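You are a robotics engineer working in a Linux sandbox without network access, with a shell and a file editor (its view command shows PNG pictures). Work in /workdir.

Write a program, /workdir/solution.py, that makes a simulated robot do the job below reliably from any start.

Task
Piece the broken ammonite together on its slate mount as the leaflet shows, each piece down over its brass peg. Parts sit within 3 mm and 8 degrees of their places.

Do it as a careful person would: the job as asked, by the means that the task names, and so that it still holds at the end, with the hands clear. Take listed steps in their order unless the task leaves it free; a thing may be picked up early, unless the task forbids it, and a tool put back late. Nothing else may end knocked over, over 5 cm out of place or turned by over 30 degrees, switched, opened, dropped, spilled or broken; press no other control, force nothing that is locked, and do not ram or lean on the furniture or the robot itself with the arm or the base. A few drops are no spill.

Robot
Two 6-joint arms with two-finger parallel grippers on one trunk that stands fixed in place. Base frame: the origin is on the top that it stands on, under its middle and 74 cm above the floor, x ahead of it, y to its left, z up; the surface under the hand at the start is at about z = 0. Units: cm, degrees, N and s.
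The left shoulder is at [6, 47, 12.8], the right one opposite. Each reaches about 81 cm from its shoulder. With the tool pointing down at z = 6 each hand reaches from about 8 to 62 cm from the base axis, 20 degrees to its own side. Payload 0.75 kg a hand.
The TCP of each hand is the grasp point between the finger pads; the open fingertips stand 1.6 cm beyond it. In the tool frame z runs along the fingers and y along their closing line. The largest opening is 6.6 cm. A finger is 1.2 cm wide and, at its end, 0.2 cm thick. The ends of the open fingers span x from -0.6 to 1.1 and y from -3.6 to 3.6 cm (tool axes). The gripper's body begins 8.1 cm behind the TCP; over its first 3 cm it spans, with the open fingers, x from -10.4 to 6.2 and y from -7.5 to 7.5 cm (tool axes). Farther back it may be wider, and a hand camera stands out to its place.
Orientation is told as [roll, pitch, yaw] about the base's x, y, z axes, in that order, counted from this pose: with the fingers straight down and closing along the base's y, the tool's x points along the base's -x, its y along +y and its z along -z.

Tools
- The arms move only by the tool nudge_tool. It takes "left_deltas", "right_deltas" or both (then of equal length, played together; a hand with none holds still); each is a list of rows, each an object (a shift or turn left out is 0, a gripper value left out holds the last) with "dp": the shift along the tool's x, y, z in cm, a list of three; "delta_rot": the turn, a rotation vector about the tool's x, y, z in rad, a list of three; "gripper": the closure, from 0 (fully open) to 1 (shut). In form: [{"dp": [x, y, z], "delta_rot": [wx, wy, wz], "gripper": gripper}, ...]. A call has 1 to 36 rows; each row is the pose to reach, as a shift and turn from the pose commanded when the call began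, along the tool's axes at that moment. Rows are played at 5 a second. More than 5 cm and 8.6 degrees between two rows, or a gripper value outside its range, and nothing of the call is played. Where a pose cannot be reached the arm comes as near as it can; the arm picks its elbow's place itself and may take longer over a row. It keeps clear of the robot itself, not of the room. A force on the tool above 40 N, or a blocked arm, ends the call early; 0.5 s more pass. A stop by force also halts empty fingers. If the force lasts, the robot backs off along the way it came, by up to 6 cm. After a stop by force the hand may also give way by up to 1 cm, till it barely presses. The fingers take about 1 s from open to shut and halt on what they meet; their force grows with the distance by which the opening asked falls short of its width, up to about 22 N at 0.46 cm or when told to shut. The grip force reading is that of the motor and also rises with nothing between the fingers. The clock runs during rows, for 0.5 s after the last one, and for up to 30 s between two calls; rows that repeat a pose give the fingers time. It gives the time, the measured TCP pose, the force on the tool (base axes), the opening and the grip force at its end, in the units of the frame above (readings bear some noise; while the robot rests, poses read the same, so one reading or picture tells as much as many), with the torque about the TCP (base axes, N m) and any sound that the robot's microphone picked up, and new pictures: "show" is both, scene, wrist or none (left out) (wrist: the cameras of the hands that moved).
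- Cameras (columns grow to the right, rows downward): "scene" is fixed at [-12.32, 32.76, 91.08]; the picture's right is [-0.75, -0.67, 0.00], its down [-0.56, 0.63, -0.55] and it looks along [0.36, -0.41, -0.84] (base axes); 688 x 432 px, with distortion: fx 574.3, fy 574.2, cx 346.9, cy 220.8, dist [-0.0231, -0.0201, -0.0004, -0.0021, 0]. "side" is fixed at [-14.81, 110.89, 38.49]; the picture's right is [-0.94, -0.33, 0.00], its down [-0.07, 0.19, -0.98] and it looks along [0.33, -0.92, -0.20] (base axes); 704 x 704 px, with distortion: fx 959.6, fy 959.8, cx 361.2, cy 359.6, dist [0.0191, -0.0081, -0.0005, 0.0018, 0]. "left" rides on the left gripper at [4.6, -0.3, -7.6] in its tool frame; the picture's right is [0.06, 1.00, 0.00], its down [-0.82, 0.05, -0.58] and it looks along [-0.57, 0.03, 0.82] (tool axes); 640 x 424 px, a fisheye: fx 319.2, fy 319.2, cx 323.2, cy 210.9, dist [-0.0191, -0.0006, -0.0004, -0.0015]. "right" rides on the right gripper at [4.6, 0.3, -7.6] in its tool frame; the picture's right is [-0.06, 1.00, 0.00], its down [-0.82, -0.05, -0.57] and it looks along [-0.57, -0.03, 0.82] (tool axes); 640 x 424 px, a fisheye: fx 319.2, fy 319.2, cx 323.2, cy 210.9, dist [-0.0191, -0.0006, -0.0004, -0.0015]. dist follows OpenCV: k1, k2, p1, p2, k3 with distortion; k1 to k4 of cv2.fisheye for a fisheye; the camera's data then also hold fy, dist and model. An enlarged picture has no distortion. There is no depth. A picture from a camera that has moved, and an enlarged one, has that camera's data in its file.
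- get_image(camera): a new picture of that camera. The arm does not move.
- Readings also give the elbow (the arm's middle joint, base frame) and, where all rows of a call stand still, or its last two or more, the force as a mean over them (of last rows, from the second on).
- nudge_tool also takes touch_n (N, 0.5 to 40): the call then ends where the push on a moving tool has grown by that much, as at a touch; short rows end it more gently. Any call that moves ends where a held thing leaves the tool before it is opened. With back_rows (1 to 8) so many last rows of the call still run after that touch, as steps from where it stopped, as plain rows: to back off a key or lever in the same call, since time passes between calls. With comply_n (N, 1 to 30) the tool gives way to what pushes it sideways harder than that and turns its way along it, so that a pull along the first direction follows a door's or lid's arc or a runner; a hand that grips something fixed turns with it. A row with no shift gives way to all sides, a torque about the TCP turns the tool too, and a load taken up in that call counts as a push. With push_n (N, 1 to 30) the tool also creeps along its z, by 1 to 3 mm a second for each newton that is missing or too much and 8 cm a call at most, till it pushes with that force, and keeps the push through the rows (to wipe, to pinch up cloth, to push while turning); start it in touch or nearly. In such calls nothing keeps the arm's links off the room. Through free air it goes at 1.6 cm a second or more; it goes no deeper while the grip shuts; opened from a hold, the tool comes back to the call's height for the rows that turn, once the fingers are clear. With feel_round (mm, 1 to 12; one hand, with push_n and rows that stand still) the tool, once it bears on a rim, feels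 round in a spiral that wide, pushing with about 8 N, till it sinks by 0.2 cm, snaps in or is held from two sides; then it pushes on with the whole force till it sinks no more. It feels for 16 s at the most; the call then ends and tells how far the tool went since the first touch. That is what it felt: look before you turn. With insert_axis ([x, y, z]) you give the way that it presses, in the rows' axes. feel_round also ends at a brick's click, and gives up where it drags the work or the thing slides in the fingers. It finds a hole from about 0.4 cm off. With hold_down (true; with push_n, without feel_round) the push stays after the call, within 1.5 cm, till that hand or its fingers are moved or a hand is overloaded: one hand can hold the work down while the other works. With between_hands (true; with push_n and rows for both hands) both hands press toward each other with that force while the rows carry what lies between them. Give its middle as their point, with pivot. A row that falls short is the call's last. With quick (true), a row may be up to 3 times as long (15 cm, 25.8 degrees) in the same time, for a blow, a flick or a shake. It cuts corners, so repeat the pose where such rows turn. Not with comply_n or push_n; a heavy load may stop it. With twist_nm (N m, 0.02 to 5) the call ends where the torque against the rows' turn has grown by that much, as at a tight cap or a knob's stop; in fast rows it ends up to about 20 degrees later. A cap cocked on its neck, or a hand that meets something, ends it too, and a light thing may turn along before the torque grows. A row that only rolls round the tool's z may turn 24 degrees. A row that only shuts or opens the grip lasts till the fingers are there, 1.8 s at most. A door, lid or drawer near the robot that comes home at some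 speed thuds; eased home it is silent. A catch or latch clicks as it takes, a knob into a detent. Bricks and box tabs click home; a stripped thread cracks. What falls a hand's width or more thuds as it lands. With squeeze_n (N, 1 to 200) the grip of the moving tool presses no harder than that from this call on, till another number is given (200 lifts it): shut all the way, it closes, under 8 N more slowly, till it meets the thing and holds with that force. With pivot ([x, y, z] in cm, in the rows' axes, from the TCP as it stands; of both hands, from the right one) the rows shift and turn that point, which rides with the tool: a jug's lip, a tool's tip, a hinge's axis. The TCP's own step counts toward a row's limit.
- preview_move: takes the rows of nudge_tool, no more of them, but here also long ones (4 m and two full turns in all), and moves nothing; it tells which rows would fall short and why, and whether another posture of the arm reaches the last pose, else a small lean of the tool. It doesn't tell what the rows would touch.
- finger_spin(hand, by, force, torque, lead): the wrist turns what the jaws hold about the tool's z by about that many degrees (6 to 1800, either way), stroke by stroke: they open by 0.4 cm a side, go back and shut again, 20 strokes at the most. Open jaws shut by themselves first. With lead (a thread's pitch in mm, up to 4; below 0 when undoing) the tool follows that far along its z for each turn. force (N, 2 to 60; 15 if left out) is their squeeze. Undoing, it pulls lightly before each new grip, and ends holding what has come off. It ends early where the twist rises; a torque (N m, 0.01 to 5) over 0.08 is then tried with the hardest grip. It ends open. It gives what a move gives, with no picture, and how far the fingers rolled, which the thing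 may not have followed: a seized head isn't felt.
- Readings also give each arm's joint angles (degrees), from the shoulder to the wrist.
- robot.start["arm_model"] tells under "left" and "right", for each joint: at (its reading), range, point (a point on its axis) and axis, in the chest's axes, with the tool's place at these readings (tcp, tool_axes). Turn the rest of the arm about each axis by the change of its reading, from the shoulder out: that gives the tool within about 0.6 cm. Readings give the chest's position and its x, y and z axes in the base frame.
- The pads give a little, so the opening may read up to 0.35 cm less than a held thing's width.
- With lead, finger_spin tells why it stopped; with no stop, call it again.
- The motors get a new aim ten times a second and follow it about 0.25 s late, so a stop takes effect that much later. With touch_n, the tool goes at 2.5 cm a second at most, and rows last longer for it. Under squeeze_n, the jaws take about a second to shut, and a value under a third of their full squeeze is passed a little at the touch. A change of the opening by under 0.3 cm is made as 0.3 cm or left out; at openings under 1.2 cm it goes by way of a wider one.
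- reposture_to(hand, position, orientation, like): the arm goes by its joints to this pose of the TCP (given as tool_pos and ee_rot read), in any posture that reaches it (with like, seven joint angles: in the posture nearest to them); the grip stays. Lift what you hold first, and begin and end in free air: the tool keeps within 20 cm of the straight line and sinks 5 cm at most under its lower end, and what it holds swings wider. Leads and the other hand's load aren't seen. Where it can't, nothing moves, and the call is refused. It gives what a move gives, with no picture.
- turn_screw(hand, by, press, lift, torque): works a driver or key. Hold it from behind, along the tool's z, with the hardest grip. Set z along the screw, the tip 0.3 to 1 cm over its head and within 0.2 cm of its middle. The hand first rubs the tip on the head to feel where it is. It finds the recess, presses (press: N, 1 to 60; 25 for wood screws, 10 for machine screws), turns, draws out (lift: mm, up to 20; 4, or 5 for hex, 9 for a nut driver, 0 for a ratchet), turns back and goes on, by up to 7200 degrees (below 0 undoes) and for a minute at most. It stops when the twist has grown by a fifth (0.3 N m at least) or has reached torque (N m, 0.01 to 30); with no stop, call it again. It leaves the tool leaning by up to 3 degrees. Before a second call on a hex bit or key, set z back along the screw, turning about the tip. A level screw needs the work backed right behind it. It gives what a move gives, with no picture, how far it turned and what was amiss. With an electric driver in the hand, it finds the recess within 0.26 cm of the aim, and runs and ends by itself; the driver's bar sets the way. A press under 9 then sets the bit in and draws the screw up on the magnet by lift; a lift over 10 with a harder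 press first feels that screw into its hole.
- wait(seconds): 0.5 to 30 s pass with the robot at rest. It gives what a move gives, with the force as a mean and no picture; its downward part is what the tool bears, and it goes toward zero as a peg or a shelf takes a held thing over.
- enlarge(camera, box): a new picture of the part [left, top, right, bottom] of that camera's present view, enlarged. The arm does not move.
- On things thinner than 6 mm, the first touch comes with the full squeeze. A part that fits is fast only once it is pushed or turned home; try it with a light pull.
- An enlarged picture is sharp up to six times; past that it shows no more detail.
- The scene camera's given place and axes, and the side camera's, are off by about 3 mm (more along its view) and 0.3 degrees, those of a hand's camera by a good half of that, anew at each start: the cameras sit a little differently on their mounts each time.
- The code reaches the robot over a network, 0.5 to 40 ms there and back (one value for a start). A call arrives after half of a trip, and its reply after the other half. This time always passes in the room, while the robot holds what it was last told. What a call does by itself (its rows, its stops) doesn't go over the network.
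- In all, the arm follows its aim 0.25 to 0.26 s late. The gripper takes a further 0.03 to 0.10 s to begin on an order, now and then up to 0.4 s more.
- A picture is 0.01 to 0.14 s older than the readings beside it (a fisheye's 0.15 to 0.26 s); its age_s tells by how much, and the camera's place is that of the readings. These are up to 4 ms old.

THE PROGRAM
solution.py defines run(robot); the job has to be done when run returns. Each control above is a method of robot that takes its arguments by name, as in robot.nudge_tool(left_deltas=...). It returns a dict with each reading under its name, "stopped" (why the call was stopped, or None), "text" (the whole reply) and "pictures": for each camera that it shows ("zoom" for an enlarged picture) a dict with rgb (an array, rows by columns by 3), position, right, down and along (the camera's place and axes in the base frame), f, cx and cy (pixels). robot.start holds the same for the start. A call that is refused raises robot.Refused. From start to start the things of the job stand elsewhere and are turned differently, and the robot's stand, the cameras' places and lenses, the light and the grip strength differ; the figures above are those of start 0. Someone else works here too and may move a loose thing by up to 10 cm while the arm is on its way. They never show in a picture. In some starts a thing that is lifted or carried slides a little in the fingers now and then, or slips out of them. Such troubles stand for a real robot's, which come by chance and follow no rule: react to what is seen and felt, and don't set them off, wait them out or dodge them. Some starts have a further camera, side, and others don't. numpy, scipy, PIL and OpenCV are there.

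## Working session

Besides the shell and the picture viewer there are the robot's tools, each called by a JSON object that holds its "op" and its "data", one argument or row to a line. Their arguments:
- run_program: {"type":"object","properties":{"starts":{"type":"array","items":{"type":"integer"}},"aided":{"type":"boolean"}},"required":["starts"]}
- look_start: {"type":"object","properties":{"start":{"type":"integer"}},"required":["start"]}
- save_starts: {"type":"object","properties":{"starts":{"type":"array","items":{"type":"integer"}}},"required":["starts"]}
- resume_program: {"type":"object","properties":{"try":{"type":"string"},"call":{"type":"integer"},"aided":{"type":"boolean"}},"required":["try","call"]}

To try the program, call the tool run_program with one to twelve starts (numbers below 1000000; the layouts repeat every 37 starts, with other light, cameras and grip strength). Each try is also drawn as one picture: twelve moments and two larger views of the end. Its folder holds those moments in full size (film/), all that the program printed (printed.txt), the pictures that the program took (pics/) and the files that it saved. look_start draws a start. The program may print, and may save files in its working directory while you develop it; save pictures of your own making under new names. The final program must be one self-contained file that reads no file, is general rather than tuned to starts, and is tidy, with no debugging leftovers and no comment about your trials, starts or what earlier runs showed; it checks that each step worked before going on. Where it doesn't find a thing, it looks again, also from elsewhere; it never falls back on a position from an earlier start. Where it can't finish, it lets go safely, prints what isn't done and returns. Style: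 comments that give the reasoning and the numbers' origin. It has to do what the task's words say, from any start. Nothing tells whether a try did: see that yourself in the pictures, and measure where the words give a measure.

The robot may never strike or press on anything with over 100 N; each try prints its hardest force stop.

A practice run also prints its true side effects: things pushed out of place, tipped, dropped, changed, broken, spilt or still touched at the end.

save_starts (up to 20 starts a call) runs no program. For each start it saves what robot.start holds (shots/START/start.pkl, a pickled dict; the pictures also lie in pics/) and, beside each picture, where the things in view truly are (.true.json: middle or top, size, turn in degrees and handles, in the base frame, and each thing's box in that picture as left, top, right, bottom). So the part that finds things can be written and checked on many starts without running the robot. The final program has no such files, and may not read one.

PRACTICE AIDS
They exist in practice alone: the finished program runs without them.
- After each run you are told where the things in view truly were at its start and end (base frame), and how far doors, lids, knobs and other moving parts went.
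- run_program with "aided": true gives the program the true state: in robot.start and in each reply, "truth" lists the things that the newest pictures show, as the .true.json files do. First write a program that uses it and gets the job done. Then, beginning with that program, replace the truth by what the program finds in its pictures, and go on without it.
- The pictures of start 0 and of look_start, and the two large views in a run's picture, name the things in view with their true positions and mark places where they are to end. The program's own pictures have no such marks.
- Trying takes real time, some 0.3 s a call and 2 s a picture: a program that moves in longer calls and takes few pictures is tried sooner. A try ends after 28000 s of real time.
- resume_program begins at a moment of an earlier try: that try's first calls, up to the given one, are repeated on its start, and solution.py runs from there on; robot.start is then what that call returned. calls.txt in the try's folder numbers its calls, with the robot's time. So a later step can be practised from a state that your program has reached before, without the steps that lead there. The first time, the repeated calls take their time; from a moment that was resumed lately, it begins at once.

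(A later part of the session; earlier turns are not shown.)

View /workdir/dev/v/a.png

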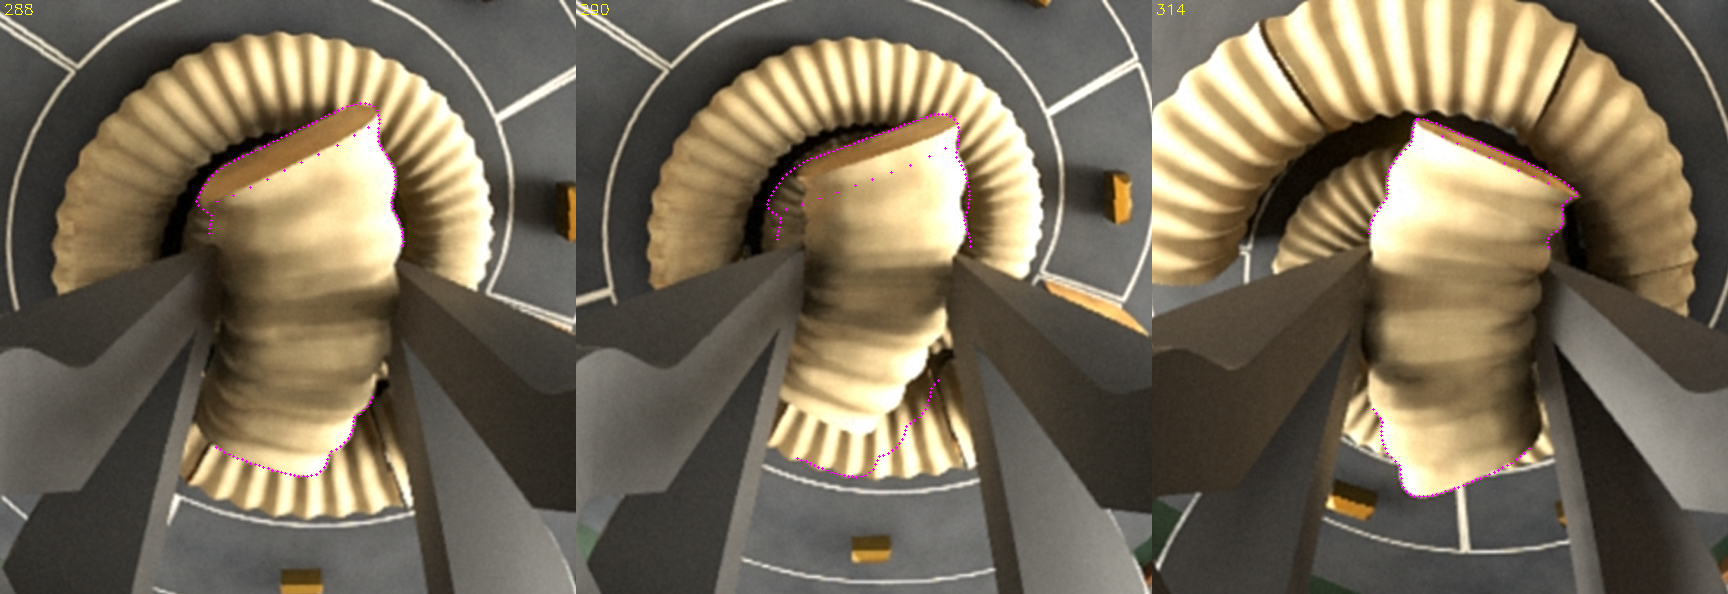

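```bash
cd /workdir && cat build.sh && wc -l src/*.py && cat src/a_model.py src/c_arm.py
```

```text
#!/bin/bash
# usage: build.sh final | dev | exp file
cd /workdir
case $1 in
final) cat src/[a-z]_*.py | grep -v '#DEV$' > solution.py;;
dev) cat src/[a-z]_*.py $2 dev/rec.py > solution.py;;
esac
python -c "import ast;ast.parse(open('solution.py').read())"; wc -l solution.py
  179 src/a_model.py
  396 src/b_vision.py
  230 src/c_arm.py
  194 src/d_plan.py
  502 src/e_job.py
 1501 total
"""Piece the broken ammonite together on its slate mount, smallest piece first (as the leaflet says).

A socket finds its peg only from about 2 mm off, while the arms' readings are wrong by millimetres
and degrees.  So the white outlines on the mount serve as a calibration target for both arms, and
each piece is steered by the hand's camera, which sees the held piece and the outlines at once.

Units are cm and radians.  Poses are 4 x 4 matrices, in the base frame unless named otherwise.
"""
import collections
import copy
import itertools
import math
import operator
from functools import partial

import cv2
import numpy as np
from scipy.ndimage import gaussian_filter1d
from scipy.optimize import least_squares
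from scipy.spatial import cKDTree
from scipy.spatial.transform import Rotation

DEG = math.pi / 180
FIRST = operator.itemgetter(0)


# --------------------------------------------------------------------------------------- poses

def shift(x=0.0, y=0.0, z=0.0):
    pose = np.eye(4)
    pose[:3, 3] = x, y, z
    return pose


def turn(x=0.0, y=0.0, z=0.0):
    """The pose of a rotation vector."""
    pose = np.eye(4)
    pose[:3, :3] = cv2.Rodrigues(np.array([x, y, z], float))[0]
    return pose


def from_twist(twist):
    return shift(*twist[:3]) @ turn(*twist[3:6])


def to_twist(pose):
    return np.r_[pose[:3, 3], Rotation.from_matrix(pose[:3, :3]).as_rotvec()]


def inv(pose):
    return np.linalg.inv(pose)


def apply(pose, points):
    return points @ pose[:3, :3].T + pose[:3, 3]


def level_pose(x, y, z, yaw):
    return shift(x, y, z) @ turn(z=yaw)


def yaw_of(pose):
    return math.atan2(pose[1, 0], pose[0, 0])


def tilt_of(pose):
    return math.acos(np.clip(pose[2, 2], -1, 1))


def angle_between(one, other):
    return math.acos(np.clip((np.sum(one[:3, :3] * other[:3, :3]) - 1) / 2, -1, 1))


def norm(vectors):
    return np.linalg.norm(vectors, axis=-1)


def perpendicular(vectors):
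    return np.c_[-vectors[:, 1], vectors[:, 0]] / (norm(vectors)[:, None] + 1e-12)


# ------------------------------------------------------------------------- shapes of the things
# All figures were measured in enlarged pictures.  The mount's frame lies in the middle of the
# slate's top, x along its long side, with the brass label at -x, -y.  The shell is a logarithmic
# spiral; its angle is counted from the break at the fixed core, and a break comes every 52 degrees.

SLATE_HALF, SLATE_TOP, BOARD_TOP = np.array([13.5, 12.0]), 1.6, 0.8
LABEL_CORNER = np.array([-7.1, -9.8])     # the one toward the slate's middle
PEG_HEIGHT = 0.75
PIECES, SECTOR, CORE_START = 9, 52 * DEG, -490 * DEG
POLE = level_pose(-1.54, 1.47, 0, -134 * DEG)
BREAK_GAP = 0.55 * DEG  # each broken face stands back this far from the break's middle


def whorl(angle):
    """Radius of the shell's centre line (it grows 2.1 times a turn) and half the shell's width."""
    radius = 4.0 * 2.1 ** (angle / (2 * math.pi))
    return radius, 0.18 * radius + 0.3


def polar(angle, radius, z=0.0):
    """Points in the mount's frame from the spiral's coordinates."""
    x, y, z = np.broadcast_arrays(radius * np.cos(angle), radius * np.sin(angle), z)
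    return apply(POLE, np.stack([x, y, z], -1))


def shell(start, end, count):
    """Rings of surface points: a ribbed superellipse, cut flat where it rests on the slate."""
    power, middle = 3.2, 0.85
    angle = np.linspace(start + BREAK_GAP, end - BREAK_GAP, count)[:, None]
    radius, half = whorl(angle)
    phase = 2 * math.pi * angle / SECTOR    # a piece has seven ribs and swells toward its middle
    rib = 0.997 + 0.044 * np.cos(7 * phase) - 0.02 * np.cos(phase + 0.33)
    sunk = middle / rib
    below = np.arctan2(sunk, (1 - sunk ** power) ** (1 / power))
    around = -below + (math.pi + 2 * below) * np.linspace(0, 1, 31)
    reach = rib * (abs(np.cos(around)) ** power + abs(np.sin(around)) ** power) ** (-1 / power)
    return polar(angle, radius + half * reach * np.cos(around),
                 half * (middle + reach * np.sin(around)))


def seat_pose(k):
    """A piece's own frame on the mount: at its socket's mouth, x to its thick end, y inward."""
    angle = (k + 0.5) * SECTOR
    return POLE @ turn(z=angle) @ shift(whorl(angle)[0]) @ turn(z=90 * DEG)


def outline_samples():
    """Points on the white outlines, with the lines' directions and widths (breaks are double)."""
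    points, ahead, widths = [], [], []
    for k in range(PIECES):
        angle = (k + np.linspace(0.1, 0.9, 10 + k)) * SECTOR
        for side in (-1, 1):
            for store, at in ((points, angle), (ahead, angle + 1e-3)):
                radius, half = whorl(at)
                store.append(polar(at, radius + side * half))
            widths += [0.08] * len(angle)
    for k in range(PIECES + 1):
        radius, half = whorl(k * SECTOR)
        single = (k == 0) - (k == PIECES)
        angle = k * SECTOR + single * BREAK_GAP
        radii = radius + half * np.linspace(-0.75, 0.75, 7 + k)
        points.append(polar(angle, radii))
        ahead.append(polar(angle, radii + 0.01))
        widths += [0.08 if single else 0.08 + 2 * BREAK_GAP * radius] * len(radii)
    along = np.vstack(ahead) - np.vstack(points)
    return np.vstack(points), along / norm(along)[:, None], np.array(widths)


def box(low, high):
    """A box as two rings of corners."""
    return np.array(list(itertools.product(*zip(low, high))), float).reshape(2, 4, 3)


SEAT = [seat_pose(k) for k in range(PIECES)]
SHAPE = [apply(inv(SEAT[k]), shell(k * SECTOR, (k + 1) * SECTOR, 57)) for k in range(PIECES)]
ROUGH = [rings[[0, 10, 22, 34, 46, 56], ::3] for rings in SHAPE]
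HALF_WIDTH = [whorl((k + 0.5) * SECTOR)[1] for k in range(PIECES)]
MIDDLE = [shift(z=0.85 * half) for half in HALF_WIDTH]
HEIGHT = [rings[..., 2].max() for rings in SHAPE]
CORE = shell(CORE_START, 0, 60)[:, ::3]
PEGS = [apply(seat, box([-0.62, -0.22, 0], [0.62, 0.22, PEG_HEIGHT])) for seat in SEAT]
LINE_POINTS, LINE_ALONG, LINE_WIDTH = outline_samples()
# The ways a piece may lie: as it should or, after a fall, rolled over, propped up or on an end.
UPRIGHT = [np.eye(4)]
TUMBLED = [turn(y=pitch * DEG) @ turn(x=roll * DEG) for pitch in (0, -25, 25)
           for roll in range(0, 360, 30)]
TUMBLED += [turn(y=end * 90 * DEG) @ turn(z=-end * SECTOR / 2) for end in (-1, 1)]

# A finger as rings in the tool frame, its pad in the plane y = 0 (traced in the hand's pictures).
FINGER = np.array([[[x0, 0, z], [x1, 0, z], [x1, thick, z], [x0, thick, z]] for z, x0, x1, thick in
                   [(1.65, -0.2, 0.8, 0.2), (-2.9, -1.0, 1.6, 2.1), (-4.2, -1.0, 2.4, 3.5),
                    (-8.0, -0.3, 1.0, 3.7)]])


def fingers(opening):
    return [(FINGER + [0, opening / 2, 0]) * [1, side, 1] for side in (1, -1)]



# ---------------------------------------------------------------------------------------- arms

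DOWN = np.diag([-1.0, 1.0, -1.0, 1.0])      # the tool's axes when its orientation reads zero
FULL_OPENING, FINGERTIP = 6.6, 1.6
JOINT_STOPS = np.array([172, 79, 163, 172, 123, 172]) * DEG     # their ranges, less 3 degrees
# A joint comes to rest short of its command: by the first row when its angle falls, by the second
# when it rises (measured with slow ramps; the shoulder's share is for a reach of 50 cm).
JOINT_LAG = np.array([[-0.17, -2.7, -0.75, -0.15, -0.25, -0.25],
                      [0.17, -0.3, -0.1, 0.15, 0.25, 0.25]]) * DEG
# Likely size of an arm's unknowns: six joint zeros, the sag of three joints, the place of the arm
# (it also takes up the other arm's error in heading) and the place of the camera on the hand.
UNKNOWNS = np.r_[spread_of(1.5 * DEG, 4), np.full(3, 0.5 * DEG), spread_of([1.5, 1.5, 0.1], 0.1),
                 spread_of(0.17, 0.2)]


class Setback(Exception):
    """One step went wrong; the piece is to be tried afresh."""


def line(start, end, stride, angle=8.4 * DEG, swing=0.0):
    """Poses along a straight line.  They turn about the vertical, so that a held piece stays
    level; of the ways round, they take the one that comes nearest to `swing`."""
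    for _ in range(3):
        swing += to_twist(end @ inv(turn(z=swing) @ start))[5]
    lean = to_twist(inv(turn(z=swing) @ start) @ end)[3:]
    way = end[:3, 3] - start[:3, 3]
    count = math.ceil(max(norm(way) / stride, (abs(swing) + norm(lean)) / angle, 1))
    poses = []
    for part in np.arange(1, count + 1) / count:
        poses.append(turn(z=part * swing) @ start @ turn(*part * lean))
        poses[-1][:3, 3] = start[:3, 3] + part * way
    return poses


class Arm:
    """One arm, moved in true poses: it allows for its calibrated errors and for joint friction."""

    def __init__(self, robot, side):
        self.robot, self.side = robot, side
        model = robot.start["arm_model"][side]
        corners = np.array([model["point"][i] for i in (1, 3, 5)] + [model["tcp"]])
        self.shoulder = corners[0] + robot.start["chest position"]
        self.links = norm(np.diff(corners, axis=0))
        self.errors = np.zeros(len(UNKNOWNS))
        self.lag, self.extra_lag, self.rising = JOINT_LAG.copy(), np.zeros(6), np.ones(6, int)
        self.read(robot.start)
        self.command = self.forward(self.joints)
        self.interrupted = False    # if so, the command is known only roughly
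        self.camera_mount = inv(self.command) @ View(robot.start["pictures"][side]).pose

    def forward(self, joints):
        """The tool's pose; all angles are zero when the arm points straight up."""
        heading, shoulder, elbow, twist, bend, roll = joints
        return (shift(*self.shoulder) @ turn(z=heading) @ turn(y=shoulder) @ shift(z=self.links[0])
                @ turn(y=elbow) @ shift(z=self.links[1]) @ turn(z=twist) @ turn(y=bend)
                @ turn(z=roll) @ shift(z=self.links[2]))

    def inverse(self, pose):
        """Joint angles with the elbow up.  Out of reach, the elbow's angle is zero."""
        upper, fore, hand = self.links
        x, y, z = pose[:3, 3] - hand * pose[:3, 2] - self.shoulder
        cosine = (x * x + y * y + z * z - upper ** 2 - fore ** 2) / (2 * upper * fore)
        heading, elbow = math.atan2(y, x), math.acos(max(-1, min(1, cosine)))
        shoulder = (math.atan2(math.hypot(x, y), z)
                    - math.atan2(fore * math.sin(elbow), upper + fore * math.cos(elbow)))
        wrist = turn(y=-shoulder - elbow) @ turn(z=-heading) @ pose
        return np.array([heading, shoulder, elbow, math.atan2(wrist[1, 2], wrist[0, 2]),
                         tilt_of(wrist), math.atan2(wrist[2, 1], -wrist[2, 0])])

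    @staticmethod
    def bias(joints, errors):
        """True minus read angles: wrong zeros, and a sag that grows with each joint's lever."""
        upper, fore, hand = np.sin(np.cumsum(joints[[1, 2, 4]]))
        return errors[:6] + [0, errors[6] * (upper + fore) / 2, errors[7] * fore, 0,
                             errors[8] * hand, 0]

    def true_pose(self, joints, errors):
        return from_twist(errors[9:15]) @ self.forward(joints + self.bias(joints, errors))

    def camera_pose(self, joints, errors):
        return self.true_pose(joints, errors) @ self.camera_mount @ from_twist(errors[15:])

    def joints_for(self, pose):
        """The readings at which the tool truly has this pose."""
        true = self.inverse(inv(from_twist(self.errors[9:15])) @ pose)
        return true - self.bias(true - self.errors[:6], self.errors)

    @property
    def pose(self):
        return self.true_pose(self.joints, self.errors)

    def reaches(self, *poses):
        """Whether the poses lie within the joints' ranges by a safe margin, with the elbow still
        well bent, and the last joint gets from one to the next without going the long way round."""
        rolls = []
        for pose in poses:
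            _, shoulder, elbow, twist, bend, roll = self.joints_for(pose) / DEG
            if not (shoulder < 76 and 24 < elbow < 155 and abs(twist) < 80 and 20 < bend < 120
                    and abs(roll) < 165):
                return False
            rolls.append(roll)
        return max(rolls) - min(rolls) < 180

    def read(self, reply):
        pose = shift(*reply[self.side + "_tool_pos"])
        pose[:3, :3] = Rotation.from_euler("xyz", reply[self.side + "_ee_rot"], True).as_matrix()
        self.joints = self.inverse(pose @ DOWN)
        self.posture = list(reply[self.side + "_joint angles"])
        self.opening = reply[self.side + "_grip_width"]

    def reposture(self, pose):
        """Go to a pose by the robot's own planning.  Afterwards the command is known exactly."""
        command = self.forward(self.joints_for(pose))
        angles = Rotation.from_matrix((command @ DOWN)[:3, :3]).as_euler("xyz", True)
        self.read(self.robot.reposture_to(hand=self.side, position=command[:3, 3].tolist(),
                                          orientation=angles.tolist(), like=self.posture))
        self.command, self.interrupted = command, False

    def play(self, commands, **row_options):
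        """Send commanded poses as rows, 36 to a call."""
        for first in range(0, len(commands), 36):
            batch = commands[first:first + 36]
            twists = [to_twist(inv(self.command) @ pose) for pose in batch]
            rows = [dict(dp=t[:3].tolist(), delta_rot=t[3:].tolist(), **row_options) for t in twists]
            reply = self.robot.nudge_tool(**{self.side + "_deltas": rows})
            self.read(reply)
            self.command = batch[-1]
            if reply["stopped"] or "out of reach" in reply["text"]:
                self.command, self.interrupted = self.aim(self.joints), True
                raise Setback(f"the {self.side} arm stopped: {reply['stopped'] or 'out of reach'}")

    def joints_toward(self, pose, before):
        """The joints for a pose on the way.  The tool stays as much nearer to the shoulder as keeps
        the elbow bent by 20 degrees, and turns only as far as keeps the wrist off its stops."""
        pose = pose.copy()
        shoulder = apply(from_twist(self.errors[9:15]), self.shoulder)
        longest = self.links[:2].sum() * math.cos((20 * DEG + self.errors[2] + self.errors[7]) / 2)
        for _ in range(4):
            wrist = pose[:3, 3] - self.links[2] * pose[:3, 2] - shoulder
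            excess = max(0.0, norm(wrist[:2]) - math.sqrt(longest ** 2 - wrist[2] ** 2))
            joints = self.joints_for(shift(*-excess * wrist[:2] / norm(wrist[:2])) @ pose)
            joints[5] = before[5] + math.remainder(joints[5] - before[5], 2 * math.pi)
            if (abs(joints) <= JOINT_STOPS).all():
                break
            joints = np.clip(joints, -JOINT_STOPS, JOINT_STOPS)
            pose[:3, :3] = self.true_pose(joints, self.errors)[:3, :3]
        return joints

    def lag_scale(self, joints):
        return np.array([1, norm((self.forward(joints)[:3, 3] - self.shoulder)[:2]) / 50, 1, 1, 1, 1])

    def aim(self, joints):
        """The command that brings the joints to these angles, going their present ways."""
        lag = self.lag[self.rising, range(6)] + self.extra_lag
        return self.forward(joints + lag * self.lag_scale(joints))

    def move(self, *goals, stride=3.5, free=True):
        """Go straight from goal to goal.  In `free` air, the lag seen at the end is learned."""
        commands, joints = [self.command], self.joints
        run_up = np.zeros(6)
        for start, end in zip((self.pose,) + goals, goals):
            for pose in line(start, end, stride, 8 * DEG):
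                step = self.joints_toward(pose, joints) - joints
                reversing = (abs(step) > 0.03 * DEG) & ((step > 0) != self.rising)
                if reversing.any():     # take up their friction first, so that all start together
                    self.rising = self.rising ^ reversing
                    commands += line(commands[-1], self.aim(joints), 4.5)
                parts = math.ceil(abs(step).max() / (10 * DEG) + 1e-9)  # a stretched elbow whips
                for _ in range(parts):
                    joints = joints + step / parts
                    commands += line(commands[-1], self.aim(joints), 4.8)
                run_up = run_up * ~reversing + abs(step)
        # The soft arm swings on after a sudden stop, so the last step is eased out.
        last = to_twist(inv(commands[-2]) @ commands.pop())
        self.play(commands[1:] + [commands[-1] @ from_twist(part * last)
                                  for part in (0.55, 0.85, 1, 1, 1)])
        if free:
            miss = norm((self.forward(self.joints) - self.forward(joints))[:3, 3])
            if miss > 1.2: note('ARRIVAL', miss)  #DEV
            if miss > 3:    # friction accounts for half of that at the most
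                self.interrupted = True
                raise Setback(f"the {self.side} arm is held up by something")
            way = self.rising, range(6)
            seen = (self.inverse(self.command) - self.joints) / self.lag_scale(joints)
            seen = np.clip(seen, JOINT_LAG[way] - 2 * DEG, JOINT_LAG[way] + 2 * DEG)
            self.lag[way] += 0.3 * (seen - self.lag[way]) * (run_up > DEG)
            self.extra_lag = seen - self.lag[way]

    def trim(self, point, error):
        """Shift a point near the tool sideways by a small error.  The wrist alone does it: with
        its short lever it sticks and slips in steps a third as long as the arm's."""
        local = apply(inv(self.pose), point)
        nudges = 1e-4 * np.eye(6)[3:5]
        slopes = [apply(self.true_pose(self.joints + nudge, self.errors), local) - point
                  for nudge in nudges]
        amounts = np.linalg.solve(np.array(slopes)[:, :2].T, error[:2])
        self.move(self.true_pose(self.joints + amounts @ nudges, self.errors))

    def grip(self, opening):
        self.play([self.command] * 3, gripper=float(np.clip(1 - opening / FULL_OPENING, 0, 1)))

    def look(self):
        """A view from the hand's camera, with the fingers masked out."""
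        view = View(self.robot.get_image(camera=self.side)["pictures"][self.side])
        view.pose = self.camera_pose(self.joints, self.errors)
        return view.without([apply(self.pose, rings) for rings in fingers(self.opening)], 6)

    def calibrate(self, sightings, mount, mount_spread):
        """Fit the arm's errors and the mount's place to sightings (joints, camera pose, MountFit).

        Gives the mount's pose and the worst sighting's misfit in standard deviations.
        """
        floor = np.diag(spread_of(0.03, 0.08) ** 2)     # what this model of the arm leaves over
        weights = [inv(np.linalg.cholesky(inv(fit.information + np.eye(6)) + floor))
                   for _, _, fit in sightings]

        def misfits(values):
            placed = mount @ level_pose(values[0], values[1], 0, values[2])
            parts = [values / np.r_[mount_spread, mount_spread, mount_spread / 20, UNKNOWNS]]
            for weight, (joints, camera, fit) in zip(weights, sightings):
                change = camera @ inv(self.camera_pose(joints, values[3:])) @ placed @ inv(fit.pose)
                parts.append(weight @ to_twist(inv(fit.anchor) @ change @ fit.anchor))
            return np.concatenate(parts)

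        result = least_squares(misfits, np.r_[0, 0, 0, self.errors], method="lm", ftol=1e-4)
        self.errors = result.x[3:]
        worst = norm(result.fun[len(result.x):].reshape(-1, 6)).max()
        return mount @ level_pose(result.x[0], result.x[1], 0, result.x[2]), worst
```

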